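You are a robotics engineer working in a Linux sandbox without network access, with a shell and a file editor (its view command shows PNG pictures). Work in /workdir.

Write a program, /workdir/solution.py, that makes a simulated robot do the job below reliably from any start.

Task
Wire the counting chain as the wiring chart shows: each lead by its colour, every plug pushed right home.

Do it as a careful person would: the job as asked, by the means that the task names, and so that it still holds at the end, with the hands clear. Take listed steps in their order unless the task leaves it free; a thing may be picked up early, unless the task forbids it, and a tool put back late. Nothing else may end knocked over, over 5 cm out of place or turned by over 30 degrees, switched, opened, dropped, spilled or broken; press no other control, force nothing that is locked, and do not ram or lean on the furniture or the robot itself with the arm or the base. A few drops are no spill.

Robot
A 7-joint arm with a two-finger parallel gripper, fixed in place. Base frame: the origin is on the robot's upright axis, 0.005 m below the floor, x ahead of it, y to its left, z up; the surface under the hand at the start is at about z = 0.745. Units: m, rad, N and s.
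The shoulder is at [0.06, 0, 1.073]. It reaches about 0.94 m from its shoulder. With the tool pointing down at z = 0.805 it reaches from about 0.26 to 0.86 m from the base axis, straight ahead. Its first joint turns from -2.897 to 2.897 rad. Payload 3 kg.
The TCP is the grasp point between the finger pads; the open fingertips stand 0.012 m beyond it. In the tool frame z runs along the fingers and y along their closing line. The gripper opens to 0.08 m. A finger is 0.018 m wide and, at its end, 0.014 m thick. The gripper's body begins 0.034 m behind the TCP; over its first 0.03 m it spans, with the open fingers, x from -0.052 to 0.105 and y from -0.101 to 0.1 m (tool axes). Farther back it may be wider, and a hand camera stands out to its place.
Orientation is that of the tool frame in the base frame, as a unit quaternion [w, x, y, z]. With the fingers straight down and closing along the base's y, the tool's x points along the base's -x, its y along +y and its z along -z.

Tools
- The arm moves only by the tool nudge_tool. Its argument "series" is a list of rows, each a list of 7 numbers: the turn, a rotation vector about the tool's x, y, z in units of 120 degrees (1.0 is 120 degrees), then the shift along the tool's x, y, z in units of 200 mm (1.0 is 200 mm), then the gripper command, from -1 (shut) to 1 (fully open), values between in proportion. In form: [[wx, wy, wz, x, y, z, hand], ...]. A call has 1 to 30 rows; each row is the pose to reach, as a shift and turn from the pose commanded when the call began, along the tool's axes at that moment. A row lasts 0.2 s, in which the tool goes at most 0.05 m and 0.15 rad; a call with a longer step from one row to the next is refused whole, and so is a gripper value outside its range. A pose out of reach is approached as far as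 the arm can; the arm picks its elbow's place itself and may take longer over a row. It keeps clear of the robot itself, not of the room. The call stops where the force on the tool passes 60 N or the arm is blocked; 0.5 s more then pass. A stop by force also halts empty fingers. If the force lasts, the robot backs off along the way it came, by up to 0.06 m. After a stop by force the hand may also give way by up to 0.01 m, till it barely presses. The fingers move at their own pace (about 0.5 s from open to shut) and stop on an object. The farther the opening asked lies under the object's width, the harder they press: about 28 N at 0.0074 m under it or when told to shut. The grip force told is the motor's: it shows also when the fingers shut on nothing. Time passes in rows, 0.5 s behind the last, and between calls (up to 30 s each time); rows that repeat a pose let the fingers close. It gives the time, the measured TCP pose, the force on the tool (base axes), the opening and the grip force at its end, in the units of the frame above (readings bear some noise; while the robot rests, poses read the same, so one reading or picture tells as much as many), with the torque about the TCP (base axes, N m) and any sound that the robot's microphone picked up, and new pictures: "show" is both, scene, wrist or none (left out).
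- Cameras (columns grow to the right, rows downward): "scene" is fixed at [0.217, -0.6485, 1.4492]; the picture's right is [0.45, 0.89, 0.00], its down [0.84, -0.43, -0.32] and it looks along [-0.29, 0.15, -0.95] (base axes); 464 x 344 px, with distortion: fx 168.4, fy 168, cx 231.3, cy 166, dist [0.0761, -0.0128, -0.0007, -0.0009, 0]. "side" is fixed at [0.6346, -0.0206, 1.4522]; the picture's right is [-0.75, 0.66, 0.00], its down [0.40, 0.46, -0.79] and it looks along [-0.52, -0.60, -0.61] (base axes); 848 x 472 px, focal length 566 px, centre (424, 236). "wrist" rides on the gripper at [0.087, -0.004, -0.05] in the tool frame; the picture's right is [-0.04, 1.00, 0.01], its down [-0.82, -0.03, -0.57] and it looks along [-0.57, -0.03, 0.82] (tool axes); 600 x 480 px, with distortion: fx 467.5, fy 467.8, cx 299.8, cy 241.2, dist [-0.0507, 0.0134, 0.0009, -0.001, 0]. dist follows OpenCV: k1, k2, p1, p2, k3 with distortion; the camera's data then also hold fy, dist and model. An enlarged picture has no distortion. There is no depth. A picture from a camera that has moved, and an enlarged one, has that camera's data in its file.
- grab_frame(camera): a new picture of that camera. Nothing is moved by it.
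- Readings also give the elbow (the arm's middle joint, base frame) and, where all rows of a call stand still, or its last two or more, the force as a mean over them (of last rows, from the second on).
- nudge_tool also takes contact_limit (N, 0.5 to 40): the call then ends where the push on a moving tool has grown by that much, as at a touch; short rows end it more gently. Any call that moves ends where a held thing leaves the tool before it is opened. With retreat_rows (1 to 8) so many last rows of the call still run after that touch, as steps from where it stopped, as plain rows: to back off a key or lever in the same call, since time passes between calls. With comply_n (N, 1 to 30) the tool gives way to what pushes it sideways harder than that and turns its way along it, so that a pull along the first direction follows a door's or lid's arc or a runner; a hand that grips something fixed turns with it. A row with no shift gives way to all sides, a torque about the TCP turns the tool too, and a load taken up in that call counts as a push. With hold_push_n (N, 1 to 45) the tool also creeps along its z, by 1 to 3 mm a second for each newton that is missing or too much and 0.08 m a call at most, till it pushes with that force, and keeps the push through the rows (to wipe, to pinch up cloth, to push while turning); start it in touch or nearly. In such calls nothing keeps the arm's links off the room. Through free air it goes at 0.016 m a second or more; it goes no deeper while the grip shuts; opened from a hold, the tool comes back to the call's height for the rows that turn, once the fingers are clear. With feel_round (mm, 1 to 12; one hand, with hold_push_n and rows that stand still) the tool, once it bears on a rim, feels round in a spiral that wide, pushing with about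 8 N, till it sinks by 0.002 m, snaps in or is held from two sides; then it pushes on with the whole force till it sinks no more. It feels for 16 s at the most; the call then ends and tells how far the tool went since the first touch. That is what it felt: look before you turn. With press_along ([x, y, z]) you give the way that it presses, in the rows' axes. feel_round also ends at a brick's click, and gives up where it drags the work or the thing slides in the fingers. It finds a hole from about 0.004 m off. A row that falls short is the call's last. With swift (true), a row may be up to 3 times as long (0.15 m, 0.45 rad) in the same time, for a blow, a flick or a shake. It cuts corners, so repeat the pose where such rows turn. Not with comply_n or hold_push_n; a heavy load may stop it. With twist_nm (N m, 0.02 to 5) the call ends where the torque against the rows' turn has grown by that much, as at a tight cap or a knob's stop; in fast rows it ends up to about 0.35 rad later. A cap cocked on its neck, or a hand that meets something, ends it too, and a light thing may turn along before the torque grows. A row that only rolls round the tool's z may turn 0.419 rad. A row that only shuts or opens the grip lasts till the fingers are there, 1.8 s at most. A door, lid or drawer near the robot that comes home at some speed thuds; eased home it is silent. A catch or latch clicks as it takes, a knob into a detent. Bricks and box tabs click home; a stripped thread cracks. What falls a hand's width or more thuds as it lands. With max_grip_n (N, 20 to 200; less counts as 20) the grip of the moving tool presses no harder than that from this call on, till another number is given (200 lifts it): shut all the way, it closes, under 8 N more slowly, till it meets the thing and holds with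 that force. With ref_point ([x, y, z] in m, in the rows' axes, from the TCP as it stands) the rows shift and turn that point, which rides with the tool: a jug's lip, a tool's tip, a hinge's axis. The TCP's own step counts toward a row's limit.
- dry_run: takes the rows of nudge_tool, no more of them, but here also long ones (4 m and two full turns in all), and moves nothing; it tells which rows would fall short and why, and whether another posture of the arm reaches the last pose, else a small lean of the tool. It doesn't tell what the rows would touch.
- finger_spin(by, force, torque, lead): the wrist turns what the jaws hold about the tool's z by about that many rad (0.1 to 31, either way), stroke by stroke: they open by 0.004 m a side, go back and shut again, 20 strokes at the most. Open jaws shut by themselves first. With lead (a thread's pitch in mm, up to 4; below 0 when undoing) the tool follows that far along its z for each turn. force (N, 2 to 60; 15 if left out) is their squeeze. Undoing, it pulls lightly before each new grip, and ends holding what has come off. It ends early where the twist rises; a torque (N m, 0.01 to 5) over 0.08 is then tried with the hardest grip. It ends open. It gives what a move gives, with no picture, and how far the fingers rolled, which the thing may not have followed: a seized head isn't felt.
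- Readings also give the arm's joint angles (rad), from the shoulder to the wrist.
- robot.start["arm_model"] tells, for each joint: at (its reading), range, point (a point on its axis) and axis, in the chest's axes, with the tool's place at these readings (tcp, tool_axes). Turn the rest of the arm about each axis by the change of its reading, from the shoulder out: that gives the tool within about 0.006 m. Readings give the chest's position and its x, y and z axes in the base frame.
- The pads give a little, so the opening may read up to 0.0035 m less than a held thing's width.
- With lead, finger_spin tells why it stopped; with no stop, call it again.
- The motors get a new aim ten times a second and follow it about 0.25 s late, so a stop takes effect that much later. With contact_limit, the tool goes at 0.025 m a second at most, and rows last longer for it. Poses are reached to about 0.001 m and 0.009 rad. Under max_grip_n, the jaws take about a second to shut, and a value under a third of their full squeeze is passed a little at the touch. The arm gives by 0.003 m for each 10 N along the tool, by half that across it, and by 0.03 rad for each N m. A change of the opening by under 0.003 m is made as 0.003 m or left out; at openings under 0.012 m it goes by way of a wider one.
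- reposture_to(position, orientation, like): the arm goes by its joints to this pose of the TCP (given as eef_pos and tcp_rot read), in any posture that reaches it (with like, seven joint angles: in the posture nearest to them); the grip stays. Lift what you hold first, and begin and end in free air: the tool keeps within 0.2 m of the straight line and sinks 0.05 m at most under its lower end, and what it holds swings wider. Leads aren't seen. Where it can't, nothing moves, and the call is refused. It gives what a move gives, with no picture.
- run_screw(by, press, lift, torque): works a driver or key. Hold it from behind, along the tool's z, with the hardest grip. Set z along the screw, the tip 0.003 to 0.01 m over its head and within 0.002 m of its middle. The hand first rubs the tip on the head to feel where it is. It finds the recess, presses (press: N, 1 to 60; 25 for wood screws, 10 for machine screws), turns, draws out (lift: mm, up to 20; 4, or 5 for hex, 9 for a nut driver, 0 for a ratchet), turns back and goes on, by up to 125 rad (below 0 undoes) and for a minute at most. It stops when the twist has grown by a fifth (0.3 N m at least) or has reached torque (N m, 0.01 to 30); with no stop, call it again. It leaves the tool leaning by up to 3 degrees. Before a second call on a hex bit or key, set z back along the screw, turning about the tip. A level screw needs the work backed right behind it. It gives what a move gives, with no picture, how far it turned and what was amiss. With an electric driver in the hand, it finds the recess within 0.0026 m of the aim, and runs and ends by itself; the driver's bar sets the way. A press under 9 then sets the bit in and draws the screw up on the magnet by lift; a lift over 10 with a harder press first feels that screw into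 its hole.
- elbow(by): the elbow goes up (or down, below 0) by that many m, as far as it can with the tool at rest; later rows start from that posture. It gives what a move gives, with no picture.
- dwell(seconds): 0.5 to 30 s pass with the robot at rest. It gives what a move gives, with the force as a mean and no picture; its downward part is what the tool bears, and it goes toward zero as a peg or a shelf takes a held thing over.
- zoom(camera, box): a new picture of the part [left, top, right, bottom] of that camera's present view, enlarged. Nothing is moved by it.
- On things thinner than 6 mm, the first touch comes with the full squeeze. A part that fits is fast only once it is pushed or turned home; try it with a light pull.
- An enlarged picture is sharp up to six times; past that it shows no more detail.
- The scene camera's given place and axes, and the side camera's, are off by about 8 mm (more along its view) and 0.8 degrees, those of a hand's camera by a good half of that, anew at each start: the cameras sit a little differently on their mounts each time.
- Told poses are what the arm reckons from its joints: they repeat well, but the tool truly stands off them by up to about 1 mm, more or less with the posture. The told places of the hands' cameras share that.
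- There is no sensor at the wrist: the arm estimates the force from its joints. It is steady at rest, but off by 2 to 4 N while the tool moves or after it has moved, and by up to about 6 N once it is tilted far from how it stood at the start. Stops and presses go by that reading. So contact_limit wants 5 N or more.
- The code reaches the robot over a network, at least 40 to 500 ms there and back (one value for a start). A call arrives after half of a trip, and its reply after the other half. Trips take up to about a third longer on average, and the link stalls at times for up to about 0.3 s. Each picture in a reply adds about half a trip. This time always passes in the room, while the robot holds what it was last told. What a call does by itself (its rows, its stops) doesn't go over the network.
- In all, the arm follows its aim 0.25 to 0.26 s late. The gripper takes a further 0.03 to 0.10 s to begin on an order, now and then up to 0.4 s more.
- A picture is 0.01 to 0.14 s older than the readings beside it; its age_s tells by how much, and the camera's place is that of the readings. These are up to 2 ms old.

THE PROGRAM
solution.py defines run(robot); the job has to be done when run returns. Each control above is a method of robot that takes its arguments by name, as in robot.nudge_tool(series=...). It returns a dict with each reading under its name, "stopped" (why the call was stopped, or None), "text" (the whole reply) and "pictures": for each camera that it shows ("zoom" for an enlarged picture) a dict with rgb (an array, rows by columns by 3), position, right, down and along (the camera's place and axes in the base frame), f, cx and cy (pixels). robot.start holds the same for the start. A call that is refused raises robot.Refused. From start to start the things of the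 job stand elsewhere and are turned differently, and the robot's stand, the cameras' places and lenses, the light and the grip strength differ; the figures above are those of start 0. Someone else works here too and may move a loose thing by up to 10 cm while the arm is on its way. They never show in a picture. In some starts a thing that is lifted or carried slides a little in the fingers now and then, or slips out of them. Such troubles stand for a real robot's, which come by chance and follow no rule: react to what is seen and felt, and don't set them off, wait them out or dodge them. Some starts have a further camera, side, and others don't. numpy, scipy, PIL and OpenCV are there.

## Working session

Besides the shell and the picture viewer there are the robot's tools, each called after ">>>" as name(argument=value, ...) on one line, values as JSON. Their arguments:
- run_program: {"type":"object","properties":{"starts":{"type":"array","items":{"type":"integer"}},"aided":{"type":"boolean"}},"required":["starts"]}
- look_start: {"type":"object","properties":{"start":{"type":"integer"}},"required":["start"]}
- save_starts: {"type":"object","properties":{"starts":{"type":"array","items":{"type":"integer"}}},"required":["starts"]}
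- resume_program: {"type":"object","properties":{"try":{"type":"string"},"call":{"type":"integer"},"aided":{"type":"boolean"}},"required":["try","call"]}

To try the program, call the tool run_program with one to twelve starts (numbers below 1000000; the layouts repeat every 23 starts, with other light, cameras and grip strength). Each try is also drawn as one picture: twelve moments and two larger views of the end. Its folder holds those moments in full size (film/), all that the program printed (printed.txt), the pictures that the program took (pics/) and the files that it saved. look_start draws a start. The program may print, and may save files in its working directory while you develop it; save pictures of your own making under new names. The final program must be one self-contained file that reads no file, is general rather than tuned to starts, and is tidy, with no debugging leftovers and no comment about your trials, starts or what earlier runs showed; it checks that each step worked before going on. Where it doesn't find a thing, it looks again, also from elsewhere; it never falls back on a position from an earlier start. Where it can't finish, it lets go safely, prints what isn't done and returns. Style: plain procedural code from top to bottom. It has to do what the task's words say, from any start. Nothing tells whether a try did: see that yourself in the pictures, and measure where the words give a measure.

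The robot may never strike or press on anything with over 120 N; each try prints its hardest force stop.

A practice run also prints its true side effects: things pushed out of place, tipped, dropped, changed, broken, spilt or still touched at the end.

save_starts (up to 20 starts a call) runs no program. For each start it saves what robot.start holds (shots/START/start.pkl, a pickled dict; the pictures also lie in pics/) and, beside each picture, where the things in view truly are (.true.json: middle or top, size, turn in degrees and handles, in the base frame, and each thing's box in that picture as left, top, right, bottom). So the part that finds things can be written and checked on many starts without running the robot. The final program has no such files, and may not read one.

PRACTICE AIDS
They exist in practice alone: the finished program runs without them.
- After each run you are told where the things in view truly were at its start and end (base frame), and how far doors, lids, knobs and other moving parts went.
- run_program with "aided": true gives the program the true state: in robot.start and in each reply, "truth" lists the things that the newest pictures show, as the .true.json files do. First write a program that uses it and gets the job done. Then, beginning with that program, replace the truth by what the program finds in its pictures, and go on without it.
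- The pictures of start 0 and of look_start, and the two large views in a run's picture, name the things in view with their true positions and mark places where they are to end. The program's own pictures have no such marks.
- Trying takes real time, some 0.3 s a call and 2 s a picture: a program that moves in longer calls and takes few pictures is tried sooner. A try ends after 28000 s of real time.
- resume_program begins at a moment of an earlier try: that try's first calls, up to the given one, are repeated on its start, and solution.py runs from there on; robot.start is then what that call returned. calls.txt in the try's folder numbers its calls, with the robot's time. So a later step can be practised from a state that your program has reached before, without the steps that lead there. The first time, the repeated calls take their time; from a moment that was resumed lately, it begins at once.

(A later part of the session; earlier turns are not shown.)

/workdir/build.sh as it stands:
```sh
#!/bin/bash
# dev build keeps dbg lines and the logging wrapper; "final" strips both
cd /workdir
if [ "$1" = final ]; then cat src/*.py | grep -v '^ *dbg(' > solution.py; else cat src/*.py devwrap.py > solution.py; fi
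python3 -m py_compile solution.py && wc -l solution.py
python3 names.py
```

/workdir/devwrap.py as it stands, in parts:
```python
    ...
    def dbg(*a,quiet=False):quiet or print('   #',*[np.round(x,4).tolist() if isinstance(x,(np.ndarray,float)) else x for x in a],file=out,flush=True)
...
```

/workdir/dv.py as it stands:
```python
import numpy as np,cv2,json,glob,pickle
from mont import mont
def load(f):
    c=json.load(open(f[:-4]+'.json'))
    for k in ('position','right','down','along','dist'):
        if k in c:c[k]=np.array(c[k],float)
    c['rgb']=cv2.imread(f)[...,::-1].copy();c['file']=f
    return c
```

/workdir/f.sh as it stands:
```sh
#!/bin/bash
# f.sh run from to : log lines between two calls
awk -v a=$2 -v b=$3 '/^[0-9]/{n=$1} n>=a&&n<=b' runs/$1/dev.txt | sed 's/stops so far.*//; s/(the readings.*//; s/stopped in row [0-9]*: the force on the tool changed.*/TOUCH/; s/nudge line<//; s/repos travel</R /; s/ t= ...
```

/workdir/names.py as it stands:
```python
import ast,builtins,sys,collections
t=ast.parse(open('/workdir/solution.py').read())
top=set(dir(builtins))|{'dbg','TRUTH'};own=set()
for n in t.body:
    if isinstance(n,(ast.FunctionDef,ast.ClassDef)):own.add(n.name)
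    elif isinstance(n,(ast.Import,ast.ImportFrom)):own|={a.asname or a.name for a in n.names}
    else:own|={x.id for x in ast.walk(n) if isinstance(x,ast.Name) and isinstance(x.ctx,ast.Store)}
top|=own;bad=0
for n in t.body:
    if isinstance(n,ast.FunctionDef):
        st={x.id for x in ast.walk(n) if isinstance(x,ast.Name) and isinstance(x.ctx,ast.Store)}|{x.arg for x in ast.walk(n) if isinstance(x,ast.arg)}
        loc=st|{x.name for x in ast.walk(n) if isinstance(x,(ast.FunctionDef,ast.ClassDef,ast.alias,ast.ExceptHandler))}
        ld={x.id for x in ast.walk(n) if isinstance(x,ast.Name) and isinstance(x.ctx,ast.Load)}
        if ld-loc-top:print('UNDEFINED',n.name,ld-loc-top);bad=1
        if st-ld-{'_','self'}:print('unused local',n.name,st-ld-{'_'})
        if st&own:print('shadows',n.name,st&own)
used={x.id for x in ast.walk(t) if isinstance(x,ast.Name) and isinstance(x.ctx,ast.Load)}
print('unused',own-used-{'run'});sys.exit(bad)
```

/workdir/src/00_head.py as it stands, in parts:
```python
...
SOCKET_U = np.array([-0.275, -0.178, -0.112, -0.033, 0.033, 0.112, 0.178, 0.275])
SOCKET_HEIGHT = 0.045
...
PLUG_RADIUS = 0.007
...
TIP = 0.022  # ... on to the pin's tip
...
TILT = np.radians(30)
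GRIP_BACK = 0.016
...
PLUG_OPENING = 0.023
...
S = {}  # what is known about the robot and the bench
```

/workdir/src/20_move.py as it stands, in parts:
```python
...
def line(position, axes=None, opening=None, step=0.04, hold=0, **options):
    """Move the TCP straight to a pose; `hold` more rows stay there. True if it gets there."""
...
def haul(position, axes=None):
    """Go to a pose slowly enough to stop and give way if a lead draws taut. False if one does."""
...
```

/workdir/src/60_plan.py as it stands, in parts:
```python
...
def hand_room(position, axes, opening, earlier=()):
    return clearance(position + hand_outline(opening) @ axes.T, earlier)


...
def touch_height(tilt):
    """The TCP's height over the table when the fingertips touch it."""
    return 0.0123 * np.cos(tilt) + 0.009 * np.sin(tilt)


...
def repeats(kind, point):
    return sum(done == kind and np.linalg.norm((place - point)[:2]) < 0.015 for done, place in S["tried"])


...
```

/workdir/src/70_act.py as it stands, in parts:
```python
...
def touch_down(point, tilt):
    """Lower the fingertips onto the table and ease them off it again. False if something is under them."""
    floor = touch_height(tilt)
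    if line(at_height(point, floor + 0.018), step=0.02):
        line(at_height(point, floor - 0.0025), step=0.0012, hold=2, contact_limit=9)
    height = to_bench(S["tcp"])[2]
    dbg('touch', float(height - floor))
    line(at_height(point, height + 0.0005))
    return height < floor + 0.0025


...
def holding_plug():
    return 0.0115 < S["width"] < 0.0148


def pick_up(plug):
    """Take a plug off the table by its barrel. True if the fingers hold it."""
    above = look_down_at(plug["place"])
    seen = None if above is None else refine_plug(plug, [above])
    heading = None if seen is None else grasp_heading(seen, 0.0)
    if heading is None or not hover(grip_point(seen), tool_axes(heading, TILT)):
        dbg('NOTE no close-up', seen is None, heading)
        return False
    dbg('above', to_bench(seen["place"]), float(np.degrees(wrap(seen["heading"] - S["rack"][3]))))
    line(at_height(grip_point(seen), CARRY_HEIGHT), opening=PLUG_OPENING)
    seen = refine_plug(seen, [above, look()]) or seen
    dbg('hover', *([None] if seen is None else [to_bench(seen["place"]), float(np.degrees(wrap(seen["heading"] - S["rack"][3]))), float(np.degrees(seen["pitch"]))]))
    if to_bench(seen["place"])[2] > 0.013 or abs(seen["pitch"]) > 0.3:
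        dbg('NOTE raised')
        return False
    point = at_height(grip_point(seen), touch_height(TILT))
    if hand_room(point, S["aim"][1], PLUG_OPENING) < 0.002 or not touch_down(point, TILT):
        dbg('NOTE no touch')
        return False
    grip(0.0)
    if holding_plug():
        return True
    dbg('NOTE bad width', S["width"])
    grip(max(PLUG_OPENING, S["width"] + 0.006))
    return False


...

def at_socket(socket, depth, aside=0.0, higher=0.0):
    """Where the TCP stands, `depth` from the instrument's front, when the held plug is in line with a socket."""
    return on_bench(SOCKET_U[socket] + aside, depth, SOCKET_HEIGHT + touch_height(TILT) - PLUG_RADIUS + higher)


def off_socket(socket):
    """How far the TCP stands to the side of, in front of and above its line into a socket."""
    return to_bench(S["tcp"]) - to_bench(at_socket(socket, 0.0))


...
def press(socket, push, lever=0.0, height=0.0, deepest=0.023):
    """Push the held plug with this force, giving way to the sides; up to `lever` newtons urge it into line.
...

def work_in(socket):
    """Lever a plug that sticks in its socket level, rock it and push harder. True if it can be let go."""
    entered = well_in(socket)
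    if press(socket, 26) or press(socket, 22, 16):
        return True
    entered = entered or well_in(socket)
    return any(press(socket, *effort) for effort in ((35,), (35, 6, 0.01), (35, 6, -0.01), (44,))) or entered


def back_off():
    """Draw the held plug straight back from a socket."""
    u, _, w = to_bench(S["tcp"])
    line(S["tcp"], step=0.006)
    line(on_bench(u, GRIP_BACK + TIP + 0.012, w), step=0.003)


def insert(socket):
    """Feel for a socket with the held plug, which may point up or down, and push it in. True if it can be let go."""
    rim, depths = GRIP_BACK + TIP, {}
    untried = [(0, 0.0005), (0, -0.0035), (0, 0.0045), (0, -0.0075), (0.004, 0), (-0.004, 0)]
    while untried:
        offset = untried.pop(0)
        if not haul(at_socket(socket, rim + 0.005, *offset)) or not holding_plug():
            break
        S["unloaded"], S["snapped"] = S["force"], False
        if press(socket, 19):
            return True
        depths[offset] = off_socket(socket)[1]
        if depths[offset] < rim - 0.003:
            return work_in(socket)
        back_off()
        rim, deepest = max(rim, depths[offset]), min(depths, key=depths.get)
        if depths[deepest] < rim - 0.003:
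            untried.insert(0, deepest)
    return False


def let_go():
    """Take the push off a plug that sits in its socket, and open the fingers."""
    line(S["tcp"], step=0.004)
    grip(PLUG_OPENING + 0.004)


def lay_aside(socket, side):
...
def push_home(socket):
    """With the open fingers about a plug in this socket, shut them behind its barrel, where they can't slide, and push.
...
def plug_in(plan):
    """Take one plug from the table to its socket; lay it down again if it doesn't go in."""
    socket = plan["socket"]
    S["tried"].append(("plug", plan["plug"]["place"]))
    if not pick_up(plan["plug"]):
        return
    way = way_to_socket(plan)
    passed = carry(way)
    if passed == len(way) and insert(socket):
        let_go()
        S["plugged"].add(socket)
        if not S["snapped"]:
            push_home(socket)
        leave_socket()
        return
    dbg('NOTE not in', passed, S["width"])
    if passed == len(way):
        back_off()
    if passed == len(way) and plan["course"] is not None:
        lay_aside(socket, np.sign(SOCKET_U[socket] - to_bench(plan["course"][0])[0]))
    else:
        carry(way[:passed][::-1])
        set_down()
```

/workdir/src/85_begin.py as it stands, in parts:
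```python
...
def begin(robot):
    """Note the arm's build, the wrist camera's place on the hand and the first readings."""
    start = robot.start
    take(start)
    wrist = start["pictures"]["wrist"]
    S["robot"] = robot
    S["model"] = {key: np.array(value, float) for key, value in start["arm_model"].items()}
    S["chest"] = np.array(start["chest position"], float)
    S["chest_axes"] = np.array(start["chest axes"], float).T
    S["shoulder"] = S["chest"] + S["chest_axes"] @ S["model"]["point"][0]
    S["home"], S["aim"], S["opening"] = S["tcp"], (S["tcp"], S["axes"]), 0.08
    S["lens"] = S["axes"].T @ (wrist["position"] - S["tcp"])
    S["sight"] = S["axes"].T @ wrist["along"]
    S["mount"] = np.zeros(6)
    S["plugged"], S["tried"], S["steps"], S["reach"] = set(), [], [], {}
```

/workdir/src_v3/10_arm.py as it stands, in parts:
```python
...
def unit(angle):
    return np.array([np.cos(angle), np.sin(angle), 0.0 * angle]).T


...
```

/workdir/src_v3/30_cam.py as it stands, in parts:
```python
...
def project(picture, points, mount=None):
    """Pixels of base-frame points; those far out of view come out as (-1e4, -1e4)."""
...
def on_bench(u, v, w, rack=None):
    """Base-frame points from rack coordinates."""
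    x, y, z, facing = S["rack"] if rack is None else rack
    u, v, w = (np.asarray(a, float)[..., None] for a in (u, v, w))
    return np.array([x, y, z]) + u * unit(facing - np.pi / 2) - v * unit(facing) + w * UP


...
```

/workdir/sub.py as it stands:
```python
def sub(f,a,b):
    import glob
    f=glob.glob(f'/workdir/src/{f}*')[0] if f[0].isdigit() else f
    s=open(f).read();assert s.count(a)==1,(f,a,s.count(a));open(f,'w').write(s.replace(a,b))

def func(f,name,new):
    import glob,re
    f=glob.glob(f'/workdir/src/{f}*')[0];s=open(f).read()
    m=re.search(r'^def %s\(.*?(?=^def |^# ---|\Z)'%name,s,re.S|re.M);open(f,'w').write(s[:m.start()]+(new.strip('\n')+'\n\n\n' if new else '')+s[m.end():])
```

```bash
cd /workdir && python3 - <<'EOF'
import re,glob,numpy as np
P=[]
for d in sorted(glob.glob('runs/01[0-8]_start*')+glob.glob('runs/020_start*')):
    try:T=open(d+'/dev.txt').read()
    except: continue
    for m in re.finditer(r'# above \[([-\d.]+), ([-\d.]+), [-\d.]+\] ([-\d.]+).*?# hover \[([-\d.]+), ([-\d.]+), ([-\d.]+)\] ([-\d.]+) ([-\d.]+)',T,re.S):
        a=[float(x) for x in m.groups()];P.append(a[7])
        if abs(a[7])>11 or a[5]>0.0095:print(d[5:],a[3:6],'head %.0f pitch %.1f shift %.1f %.1f'%(a[6],a[7],1000*(a[3]-a[0]),1000*(a[4]-a[1])))
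print(len(P),np.percentile(P,[1,10,50,90,99]))
EOF
cat > cal3.py <<'EOF'
from lib import *
import re
D=pickle.load(open('v/cal.pkl','rb'))
for d,c in D.items():
    pairs=[p for p in c['pairs'] if p[0]<5]
    def misses(x):
        so=on_bench(SOCKET_U,0,SOCKET_HEIGHT+x[10]*SOCKET_U,x[:4])
        return np.concatenate([project(q,so,x[4:10])[j]-a for n,q,a,j in pairs]+[(x[2:3]-c['rack'][2])/0.0003,x[4:7]/0.004,x[7:10]/0.008,x[10:]/0.01])
    f=least_squares(misses,np.r_[c['rack'],c['mount'],0],x_scale=0.01)
    T=open(d+'/dev.txt').read()
    t=np.array([[float(x) for x in m] for m in re.findall(r'p=\[([-\d.]+), ([-\d.]+), [-\d.]+\][^\n]*\n   # touch ([-\d.e]+)',T)])
    A=np.c_[np.ones(len(t)),t[:,0]/1000,t[:,1]/1000-.12];k=np.linalg.lstsq(A,t[:,2],rcond=None)[0]
    if abs(f.x[10])>0.001 or abs(k[1])>0.001:print(d[5:],'rms %.2f'%np.sqrt(np.mean(f.fun[:-8]**2)),'slope fit %.1f felt %.1f (v %.1f)'%(1000*f.x[10],1000*k[1],1000*k[2]),'d rack',((f.x[:4]-c['rack'])*1000).round(1))
EOF
python3 cal3.py
```

```text
010_start15 [0.2534, 0.3556, 0.0072] head 140 pitch 13.1 shift -1.1 0.4
011_start15 [-0.072, 0.3424, 0.0075] head 119 pitch 11.2 shift -1.1 -0.1
011_start9 [0.3441, 0.1428, 0.009] head -8 pitch -12.7 shift 0.0 1.7
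011_start9 [0.2947, 0.3076, 0.0097] head -111 pitch -9.4 shift -0.7 0.4
011_start9 [0.3529, 0.2267, 0.0096] head -90 pitch -9.5 shift -0.8 0.7
012_start15 [0.2561, 0.1546, 0.0071] head -111 pitch -11.7 shift -1.4 -0.3
012_start7 [0.2479, 0.2029, 0.0096] head -75 pitch -3.6 shift -0.2 0.9
016_start105 [-0.2692, 0.1712, 0.0069] head 117 pitch 13.0 shift -1.5 -0.2
017_start124 [0.3316, 0.158, 0.0077] head -89 pitch 11.8 shift 1.1 -0.3
017_start124 [-0.1801, 0.2743, 0.006] head 103 pitch -16.4 shift 1.9 -0.3
017_start124 [0.1713, 0.2403, 0.0076] head -91 pitch 11.2 shift 1.2 -0.3
017_start124 [0.2699, 0.2565, 0.0074] head -96 pitch 13.2 shift 1.3 -0.2
017_start124 [0.0902, 0.1992, 0.0069] head -94 pitch 11.9 shift 1.1 -0.3
017_start124 [0.3344, 0.2561, 0.0079] head -93 pitch 18.1 shift 1.7 -0.2
017_start124 [0.3339, 0.2559, 0.0078] head -92 pitch 14.1 shift 1.4 0.0
017_start129 [-0.0396, 0.2526, 0.0061] head 99 pitch 12.6 shift -0.9 -0.5
018_start136 [0.2193, 0.164, 0.0099] head -126 pitch -4.7 shift 0.0 0.5
018_start140 [-0.375, 0.1711, 0.006] head 80 pitch -11.1 shift 1.3 0.3
018_start140 [0.3423, 0.2424, 0.0073] head -81 pitch 11.9 shift 1.0 -0.2
018_start140 [0.0228, 0.2269, 0.0067] head -107 pitch 12.0 shift 1.1 -0.1
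018_start143 [-0.3939, 0.3793, 0.0068] head 133 pitch -11.3 shift 1.2 -0.8
018_start145 [-0.1757, 0.2691, 0.0099] head 118 pitch -11.3 shift 0.9 0.3
020_start2305 [-0.3225, 0.386, 0.0088] head 115 pitch -19.8 shift 2.4 0.2
020_start2305 [-0.3229, 0.3858, 0.0085] head 114 pitch -19.4 shift 2.3 -0.1
020_start2305 [-0.3881, 0.3181, 0.0089] head 87 pitch -20.5 shift 2.2 1.2
020_start2305 [-0.3881, 0.3178, 0.0087] head 87 pitch -21.0 shift 2.3 1.2
020_start2306 [0.3275, 0.2516, 0.0069] head -91 pitch 11.0 shift 1.0 -0.1
020_start2310 [0.2607, 0.1615, 0.0076] head -86 pitch 13.8 shift 1.4 -0.6
558 [-12.131928  -5.17841    0.2329     6.7274    12.742977]
017_start130 rms 0.15 slope fit 1.0 felt -0.1 (v -0.4) d rack [ 0.  -0.   0.  -0.9]
017_start133 rms 0.46 slope fit 0.2 felt -1.2 (v 0.9) d rack [-0.   0.  -0.  -0.3]
018_start139 rms 0.21 slope fit -0.4 felt 3.0 (v 1.0) d rack [0.  0.  0.  0.4]
018_start143 rms 0.21 slope fit -0.1 felt -1.4 (v -2.6) d rack [-0. -0. -0.  0.]
018_start145 rms 0.22 slope fit 1.3 felt -1.3 (v 1.4) d rack [-0.  -0.1 -0.  -1.2]
018_start146 rms 0.29 slope fit -0.5 felt -1.2 (v 1.7) d rack [-0.   0.  -0.   0.4]
020_start2305 rms 0.36 slope fit 2.0 felt -4.9 (v 2.2) d rack [-0.  -0.1 -0.  -2. ]
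020_start2306 rms 0.17 slope fit 0.7 felt -3.0 (v -1.4) d rack [-0.  -0.   0.  -0.7]
```

```bash
cd /workdir && cp solution.py v/solution_dev_020.py; grep -n "let_go<plug_in" runs/017_start133/dev.txt | grep -v grip | head -1 | cut -c1-120; grep "back_off<plug_in" runs/020_start2305/dev.txt | head -3 | cut -c1-120; grep "back_off<plug_in" runs/017_start130/dev.txt | head -1 | cut -c1-120
for x in "017_start133 let_go<plug_in" "020_start2305 back_off<plug_in" "017_start130 back_off<plug_in"; do set -- $x; t=$(grep "$2" runs/$1/dev.txt | head -1 | sed -E 's/.* t=([0-9.]+).*/\1/'); echo $1 $(grep " $t s" runs/$1/calls.txt); done
cat > solution.py <<'EOF'
import numpy as np
from scipy.spatial.transform import Rotation


def run(robot):
    r = robot.start
    axes = Rotation.from_quat(np.roll(r["tcp_rot"], -1)).as_matrix()
    centre, at = np.array(r["eef_pos"]), 0.0
    for shift in (0.003, -0.003, 0.0, 0.004, -0.004, 0.0):
        r = robot.nudge_tool(series=[[0, 0, 0, 0, (shift - at) / 0.2 * min(1, (i + 1) / 2), 0, -1] for i in range(4)])
        at = shift
        print(shift, ((np.array(r["eef_pos"]) - centre) @ axes * 1000).round(1),
              (np.array(r.get("mean force", r["force"])) @ axes).round(1), r["grip_width"])
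EOF
```

```text
150:108 nudge line<let_go<plug_in t=229.0 p=[-177.8, 31.3, 53.4] F=[-2.2, 4.7, -0.5] w=13.0  
156 nudge line<back_off<plug_in t=316.3 p=[-275.0, 34.5, 55.3] F=[0.7, 1.7, 2.1] w=12.9  
157 nudge line<back_off<plug_in t=318.1 p=[-275.1, 49.7, 54.9] F=[0.3, 0.4, 0.5] w=12.9  
309 nudge line<back_off<plug_in t=650.2 p=[113.7, 33.2, 53.9] F=[-1.0, 1.5, -3.1] w=12.9  
73 nudge line<back_off<plug_in t=165.7 p=[110.7, 23.0, 52.5] F=[-0.3, 3.7, -0.7] w=13.0  
017_start133 108 229.0 s nudge_tool
020_start2305 156 316.3 s nudge_tool
017_start130 73 165.7 s nudge_tool
```

>>> resume_program(try="017_start133", call=108)

```text
start 133: the program ran to its end; ended at 236 s after 6 calls; force stops 0; side effects: cc red lead b is still touched; picture: runs/021_start133/film.png
truly, at the start (base frame, m): red lead middle [0.242, -0.652, 0.752]; red plug middle [0.454, -0.659, 0.756], turned 133.0 degrees; red plug middle [0.022, -0.633, 0.756], turned 127.0 degrees; yellow lead middle [0.14, -0.555, 0.752]; yellow plug middle [0.344, -0.615, 0.756], turned -141.0 degrees; yellow plug middle [-0.073, -0.582, 0.756], turned -91.0 degrees; blue lead middle [0.084, -0.443, 0.752]; blue plug middle [0.309, -0.461, 0.756], turned 86.0 degrees; blue plug middle [-0.134, -0.41, 0.756], turned -131.0 degrees; green lead middle [0.122, -0.491, 0.752]; green plug middle [0.334, -0.51, 0.756], turned 110.0 degrees; green plug middle [-0.087, -0.489, 0.756], turned 117.0 degrees
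truly, at the end (base frame, m): red lead middle [0.404, -0.498, 0.761]; red plug middle [0.562, -0.355, 0.756], turned 131.0 degrees; red plug middle [0.352, -0.69, 0.796], turned -96.0 degrees; yellow lead middle [0.139, -0.551, 0.752]; yellow plug middle [0.335, -0.61, 0.756], turned 42.0 degrees; yellow plug middle [-0.073, -0.583, 0.757], turned -84.0 degrees; blue lead middle [0.084, -0.443, 0.752]; blue plug middle [0.309, -0.461, 0.756], turned 86.0 degrees; blue plug middle [-0.134, -0.41, 0.756], turned -131.0 degrees; green lead middle [0.122, -0.49, 0.752]; green plug middle [0.335, -0.51, 0.756], turned 101.0 degrees; green plug middle [-0.087, -0.489, 0.756], turned 112.0 degrees
0.003 [ 0.1  0.2 -0.1] [ 3.8 -1.3  0.1] 0.013
-0.003 [ 0.1 -0.2 -0. ] [2.5 8.6 3.6] 0.013
0.0 [ 0.1 -0.1 -0. ] [3.6 3.8 2.1] 0.013
0.004 [ 0.1  0.4 -0.1] [ 5.2 -3.2 -0.8] 0.013
-0.004 [ 0.2 -0.3 -0.1] [2.3 9.7 4.9] 0.013
0.0 [ 0.1 -0.1 -0.2] [4.2 3.8 2.3] 0.013
```

>>> resume_program(try="020_start2305", call=156)

```text
start 2305: the program ran to its end; ended at 325 s after 6 calls; force stops 0; side effects: cc red lead b is still touched; picture: runs/022_start2305/film.png
truly, at the start (base frame, m): red lead middle [0.646, 0.248, 0.743]; red plug middle [0.677, 0.471, 0.747], turned -10.0 degrees; red plug middle [0.614, 0.025, 0.747], turned 176.0 degrees; yellow lead middle [0.685, 0.09, 0.744]; yellow plug middle [0.691, 0.311, 0.747], turned -85.0 degrees; yellow plug middle [0.737, -0.114, 0.747], turned 18.0 degrees; blue lead middle [0.55, 0.099, 0.743]; blue plug middle [0.449, 0.269, 0.747], turned -100.0 degrees; blue plug middle [0.543, -0.119, 0.747], turned -19.0 degrees; green lead middle [0.663, 0.072, 0.743]; green plug middle [0.713, 0.29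, 0.747], turned 34.0 degrees; green plug middle [0.663, -0.145, 0.747], turned -165.0 degrees
truly, at the end (base frame, m): red lead middle [0.668, 0.365, 0.761]; red plug middle [0.788, 0.324, 0.785], turned 33.0 degrees; red plug middle [0.781, 0.425, 0.787], turned 168.0 degrees; yellow lead middle [0.622, 0.008, 0.744]; yellow plug middle [0.67, 0.226, 0.747], turned 166.0 degrees; yellow plug middle [0.6, -0.213, 0.749], turned -138.0 degrees; blue lead middle [0.55, 0.099, 0.743]; blue plug middle [0.449, 0.269, 0.747], turned -107.0 degrees; blue plug middle [0.543, -0.119, 0.747], turned 170.0 degrees; green lead middle [0.663, 0.072, 0.743]; green plug middle [0.713, 0.29, 0.747], turned 168.0 degrees; green plug middle [0.663, -0.145, 0.747], turned -165.0 degrees
0.003 [0.5 3.2 1.2] [ 1.3 -0.2 -2.7] 0.0129
-0.003 [-0.1 -2.8  1.1] [ 0.4  0.2 -1.1] 0.0129
0.0 [ 0.7 -0.3  0.6] [-0.2 -0.3 -0.9] 0.0129
0.004 [0.5 4.  1. ] [ 0.7 -0.4 -1.6] 0.0129
-0.004 [-0.4 -3.6  1. ] [ 1.  -0.7 -2.4] 0.0129
0.0 [0.6 0.3 0.7] [ 0.2 -0.6 -1.6] 0.0129
```

>>> resume_program(try="017_start130", call=73)

```text
start 130: the program ran to its end; ended at 175 s after 6 calls; force stops 0; side effects: cc yellow lead a is still touched; picture: runs/023_start130/film.png
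truly, at the start (base frame, m): red lead middle [0.547, 0.136, 0.736]; red plug middle [0.534, 0.339, 0.738], turned -48.0 degrees; red plug middle [0.593, -0.068, 0.738], turned -27.0 degrees; yellow lead middle [0.659, 0.185, 0.734]; yellow plug middle [0.647, 0.39, 0.738], turned -36.0 degrees; yellow plug middle [0.739, -0.021, 0.738], turned -168.0 degrees; blue lead middle [0.498, 0.286, 0.734]; blue plug middle [0.439, 0.502, 0.738], turned -157.0 degrees; blue plug middle [0.557, 0.069, 0.738], turned -74.0 degrees; green lead middle [0.517, 0.108, 0.735]; green plug middle [0.551, 0.297, 0.738], turned -64.0 degrees; green plug middle [0.508, -0.113, 0.738], turned 179.0 degrees; sample vial middle [0.56, -0.597, 0.975], turned -76.0 degrees
truly, at the end (base frame, m): red lead middle [0.546, 0.136, 0.736]; red plug middle [0.534, 0.339, 0.738], turned -48.0 degrees; red plug middle [0.593, -0.068, 0.738], turned -26.0 degrees; yellow lead middle [0.541, 0.155, 0.743]; yellow plug middle [0.734, 0.084, 0.775], turned 3.0 degrees; yellow plug middle [0.41, 0.324, 0.738], turned -164.0 degrees; blue lead middle [0.498, 0.286, 0.734]; blue plug middle [0.439, 0.502, 0.738], turned -164.0 degrees; blue plug middle [0.554, 0.068, 0.738], turned -75.0 degrees; green lead middle [0.517, 0.107, 0.735]; green plug middle [0.551, 0.297, 0.738], turned -62.0 degrees; green plug middle [0.508, -0.113, 0.738], turned 174.0 degrees
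0.003 [0.  0.1 0.1] [ 1.5 -4.3  0.5] 0.013
-0.003 [ 0.1 -0.1  0.1] [ 2.7  4.2 -0. ] 0.013
0.0 [ 0.1 -0.1  0.1] [1.1 2.1 1.4] 0.013
0.004 [0.  0.2 0.1] [ 2.  -5.3 -0.9] 0.013
-0.004 [ 0.1 -0.3  0.1] [ 1.2  5.2 -0.2] 0.013
0.0 [ 0.1 -0.2  0.1] [ 1.2  2.1 -0.6] 0.013
```

```bash
cd /workdir && python3 - <<'EOF'
from sub import *
func('70','well_in','''
def in_hole(socket):
    """Whether the held plug stands level with its pin in a socket: unpushed, it then won't move to either side."""
    centre, aside, moved = S["tcp"], unit(S["rack"][3] - np.pi / 2), 0.0
    if abs(off_socket(socket)[2]) > 0.004:
        return False
    for shift in (0.0, 0.003, -0.003, 0.0):
        line(centre + shift * aside, step=0.004, hold=1)
        moved = max(moved, abs((S["tcp"] - centre) @ aside))
    dbg('NOTE wiggle', round(1000 * moved, 1))
    return moved < 0.0015
''')
func('70','work_in','''
def work_in(socket):
    """Lever a plug that sticks in its socket level, rock it and push harder. True if it can be let go."""
    efforts = ((26,), (22, 16), (35,), (35, 6, 0.01), (35, 6, -0.01), (44,))
    return any(press(socket, *effort) for effort in efforts) or in_hole(socket)
''')
func('70','insert','''
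def insert(socket):
    """Feel for a socket with the held plug, which may point up or down, and push it in. True if it can be let go."""
    rim, depths = GRIP_BACK + TIP, {}
    untried = [(0, 0.0005), (0, -0.0035), (0, 0.0045), (0, -0.0075), (0.004, 0), (-0.004, 0)]
    while untried:
        offset = untried.pop(0)
        if not haul(at_socket(socket, rim + 0.005, *offset)) or not holding_plug():
            break
        S["unloaded"], S["snapped"] = S["force"], False
        if press(socket, 19):
            return True
        reached = off_socket(socket)
        if reached[1] > rim - 0.003:
            rim, depths[offset] = max(rim, reached[1]), reached[1]
            deepest = min(depths, key=depths.get)
            if depths[deepest] < rim - 0.003:
                untried.insert(0, deepest)
        elif work_in(socket):
            return True
        elif np.linalg.norm(off_socket(socket) - reached) > 0.004:
            break  # the plug has shifted in the fingers
        else:
            rim, depths = reached[1], {}
        back_off()
    return False
''')
func('70','at_socket','''
def at_socket(socket, depth, aside=0.0, higher=0.0):
    """Where the TCP stands, `depth` from the instrument's front, when the held plug is in line with a socket."""
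    return on_bench(SOCKET_U[socket] + S["felt_aside"] + aside, depth,
                    SOCKET_HEIGHT + touch_height(TILT) - PLUG_RADIUS + higher)
''')
sub('70','''        S["plugged"].add(socket)
        if not S["snapped"]:
            push_home(socket)
''','''        S["plugged"].add(socket)
        S["felt_aside"] += off_socket(socket)[0]
        if not S["snapped"]:
            push_home(socket)
''')
sub('85','''    S["mount"] = np.zeros(6)
''','''    S["mount"], S["felt_aside"] = np.zeros(6), 0.0
''')
sub('70','''"""Lower the fingertips onto the table and ease them off it again. False if something is under them."""''','''"""Lower the fingertips onto the table and ease them off it again; how much too high they came to rest."""''')
sub('70','''    return height < floor + 0.0025
''','''    return height - floor
''')
sub('70','''abs(seen["pitch"]) > 0.3:''','''abs(seen["pitch"]) > 0.5:''')
sub('70','''    if hand_room(point, S["aim"][1], PLUG_OPENING) < 0.002 or not touch_down(point, TILT):
''','''    leeway = 0.005 if repeats("plug", plug["place"]) > 1 else 0.0025
    if hand_room(point, S["aim"][1], PLUG_OPENING) < 0.002 or touch_down(point, TILT) > leeway:
''')
EOF
./build.sh final; awk 'length>120{print FILENAME": "FNR": "length}' solution.py; ./build.sh; ./f.sh 020_start2305 762 775 | grep -v "REFUSED\|ease_post" | cut -c1-110;  ./f.sh 020_start130 186 200 | grep -v "REFUSED\|ease_post\|NOTE [234]" | cut -c1-110
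```

```text
1372 solution.py
unused set()
1441 solution.py
unused local run {'start', 'Refused', 'self'}
unused set()
   # way 1 
763 haul<carry p=[-337.8,379.6,49.7] F=[0.4,-1.7,0.6] w=12.9  
   # way 2 
764 haul<carry p=[-337.8,380.1,39.7] F=[1.0,-2.3,1.2] w=12.9  
   # way 3 
765 haul<set_down p=[-338.7,379.4,23.1] F=[0.9,-0.7,9.5] w=12.9  
   # NOTE taut [0.7,-0.9,9.5]
766 haul<set_down p=[-337.6,380.1,39.2] F=[1.3,-3.1,0.3] w=12.9  
767 grip<set_down p=[-337.6,380.0,39.3] F=[1.3,-3.1,0.3] w=26.9  
768 haul<rise p=[-337.1,380.5,84.7] F=[1.6,-3.0,-0.2] w=26.9  
769 haul<rise p=[-337.2,380.5,189.7] F=[0.6,-3.0,-0.1] w=79.6  
770 R overview<survey_table p=[-271.4,333.0,313.2] F=[0.3,-1.0,0.6] w=79.6 dq=0.02 dp=0.8  
771 R overview<survey_table p=[-206.7,285.5,436.2] F=[0.8,-2.3,0.8] w=79.6 dq=0.02 dp=0.4  
772 grab_ look<overview<survey_table  
773 R overview<survey_table p=[192.0,284.9,436.2] F=[1.2,-1.9,0.8] w=79.6 dq=0.00 dp=1.0  
774 grab_ look<overview<survey_table  
   # red (True,[-0.352,0.399],139,2.6) len 78 under trouble 2.685
   # STEP red draw 0.9 s -19 [-0.345,0.391] [-0.396,0.336] head 139 -59 tilt 0.0 open 23 final 80
775 R look_down_at<close_up p=[-81.0,332.2,298.4] F=[1.2,-2.9,1.3] w=79.6 dq=0.15 dp=1.0  
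186 haul<carry p=[-361.2,346.1,49.7] F=[-0.1,-0.7,-3.8] w=13.0  
   # way 1 
187 haul<carry p=[-332.0,316.2,130.5] F=[-1.6,0.6,-1.6] w=13.0  
   # way 2 
189 haul<carry p=[-274.9,109.3,130.1] F=[-0.4,1.8,-0.6] w=13.0  
   # way 3 
191 haul<insert p=[-275.1,43.4,53.9] F=[-0.1,2.9,-1.0] w=12.9  
192 press<insert p=[-275.1,40.4,53.7] F=[-1.0,3.2,-2.0] w=12.9  
193 press<insert p=[-275.7,38.7,53.2] F=[0.1,4.7,-1.6] w=12.9  
194 press<insert p=[-276.2,38.3,52.6] F=[0.8,13.4,-1.3] w=12.9  
195 press<insert p=[-276.2,37.5,51.3] F=[1.5,18.0,-0.7] w=12.9  
196 press<insert p=[-276.1,35.3,51.1] F=[-0.6,15.4,-0.8] w=12.8  
197 press<insert p=[-275.5,32.4,51.4] F=[1.7,15.6,-1.4] w=12.6  
198 press<insert p=[-275.5,30.4,52.0] F=[-0.5,15.4,-0.6] w=12.6  
199 press<insert p=[-275.3,28.4,51.8] F=[0.4,14.0,-1.8] w=12.6  
200 press<insert p=[-275.5,24.9,51.0] F=[-0.5,12.7,-1.1] w=12.6  
```

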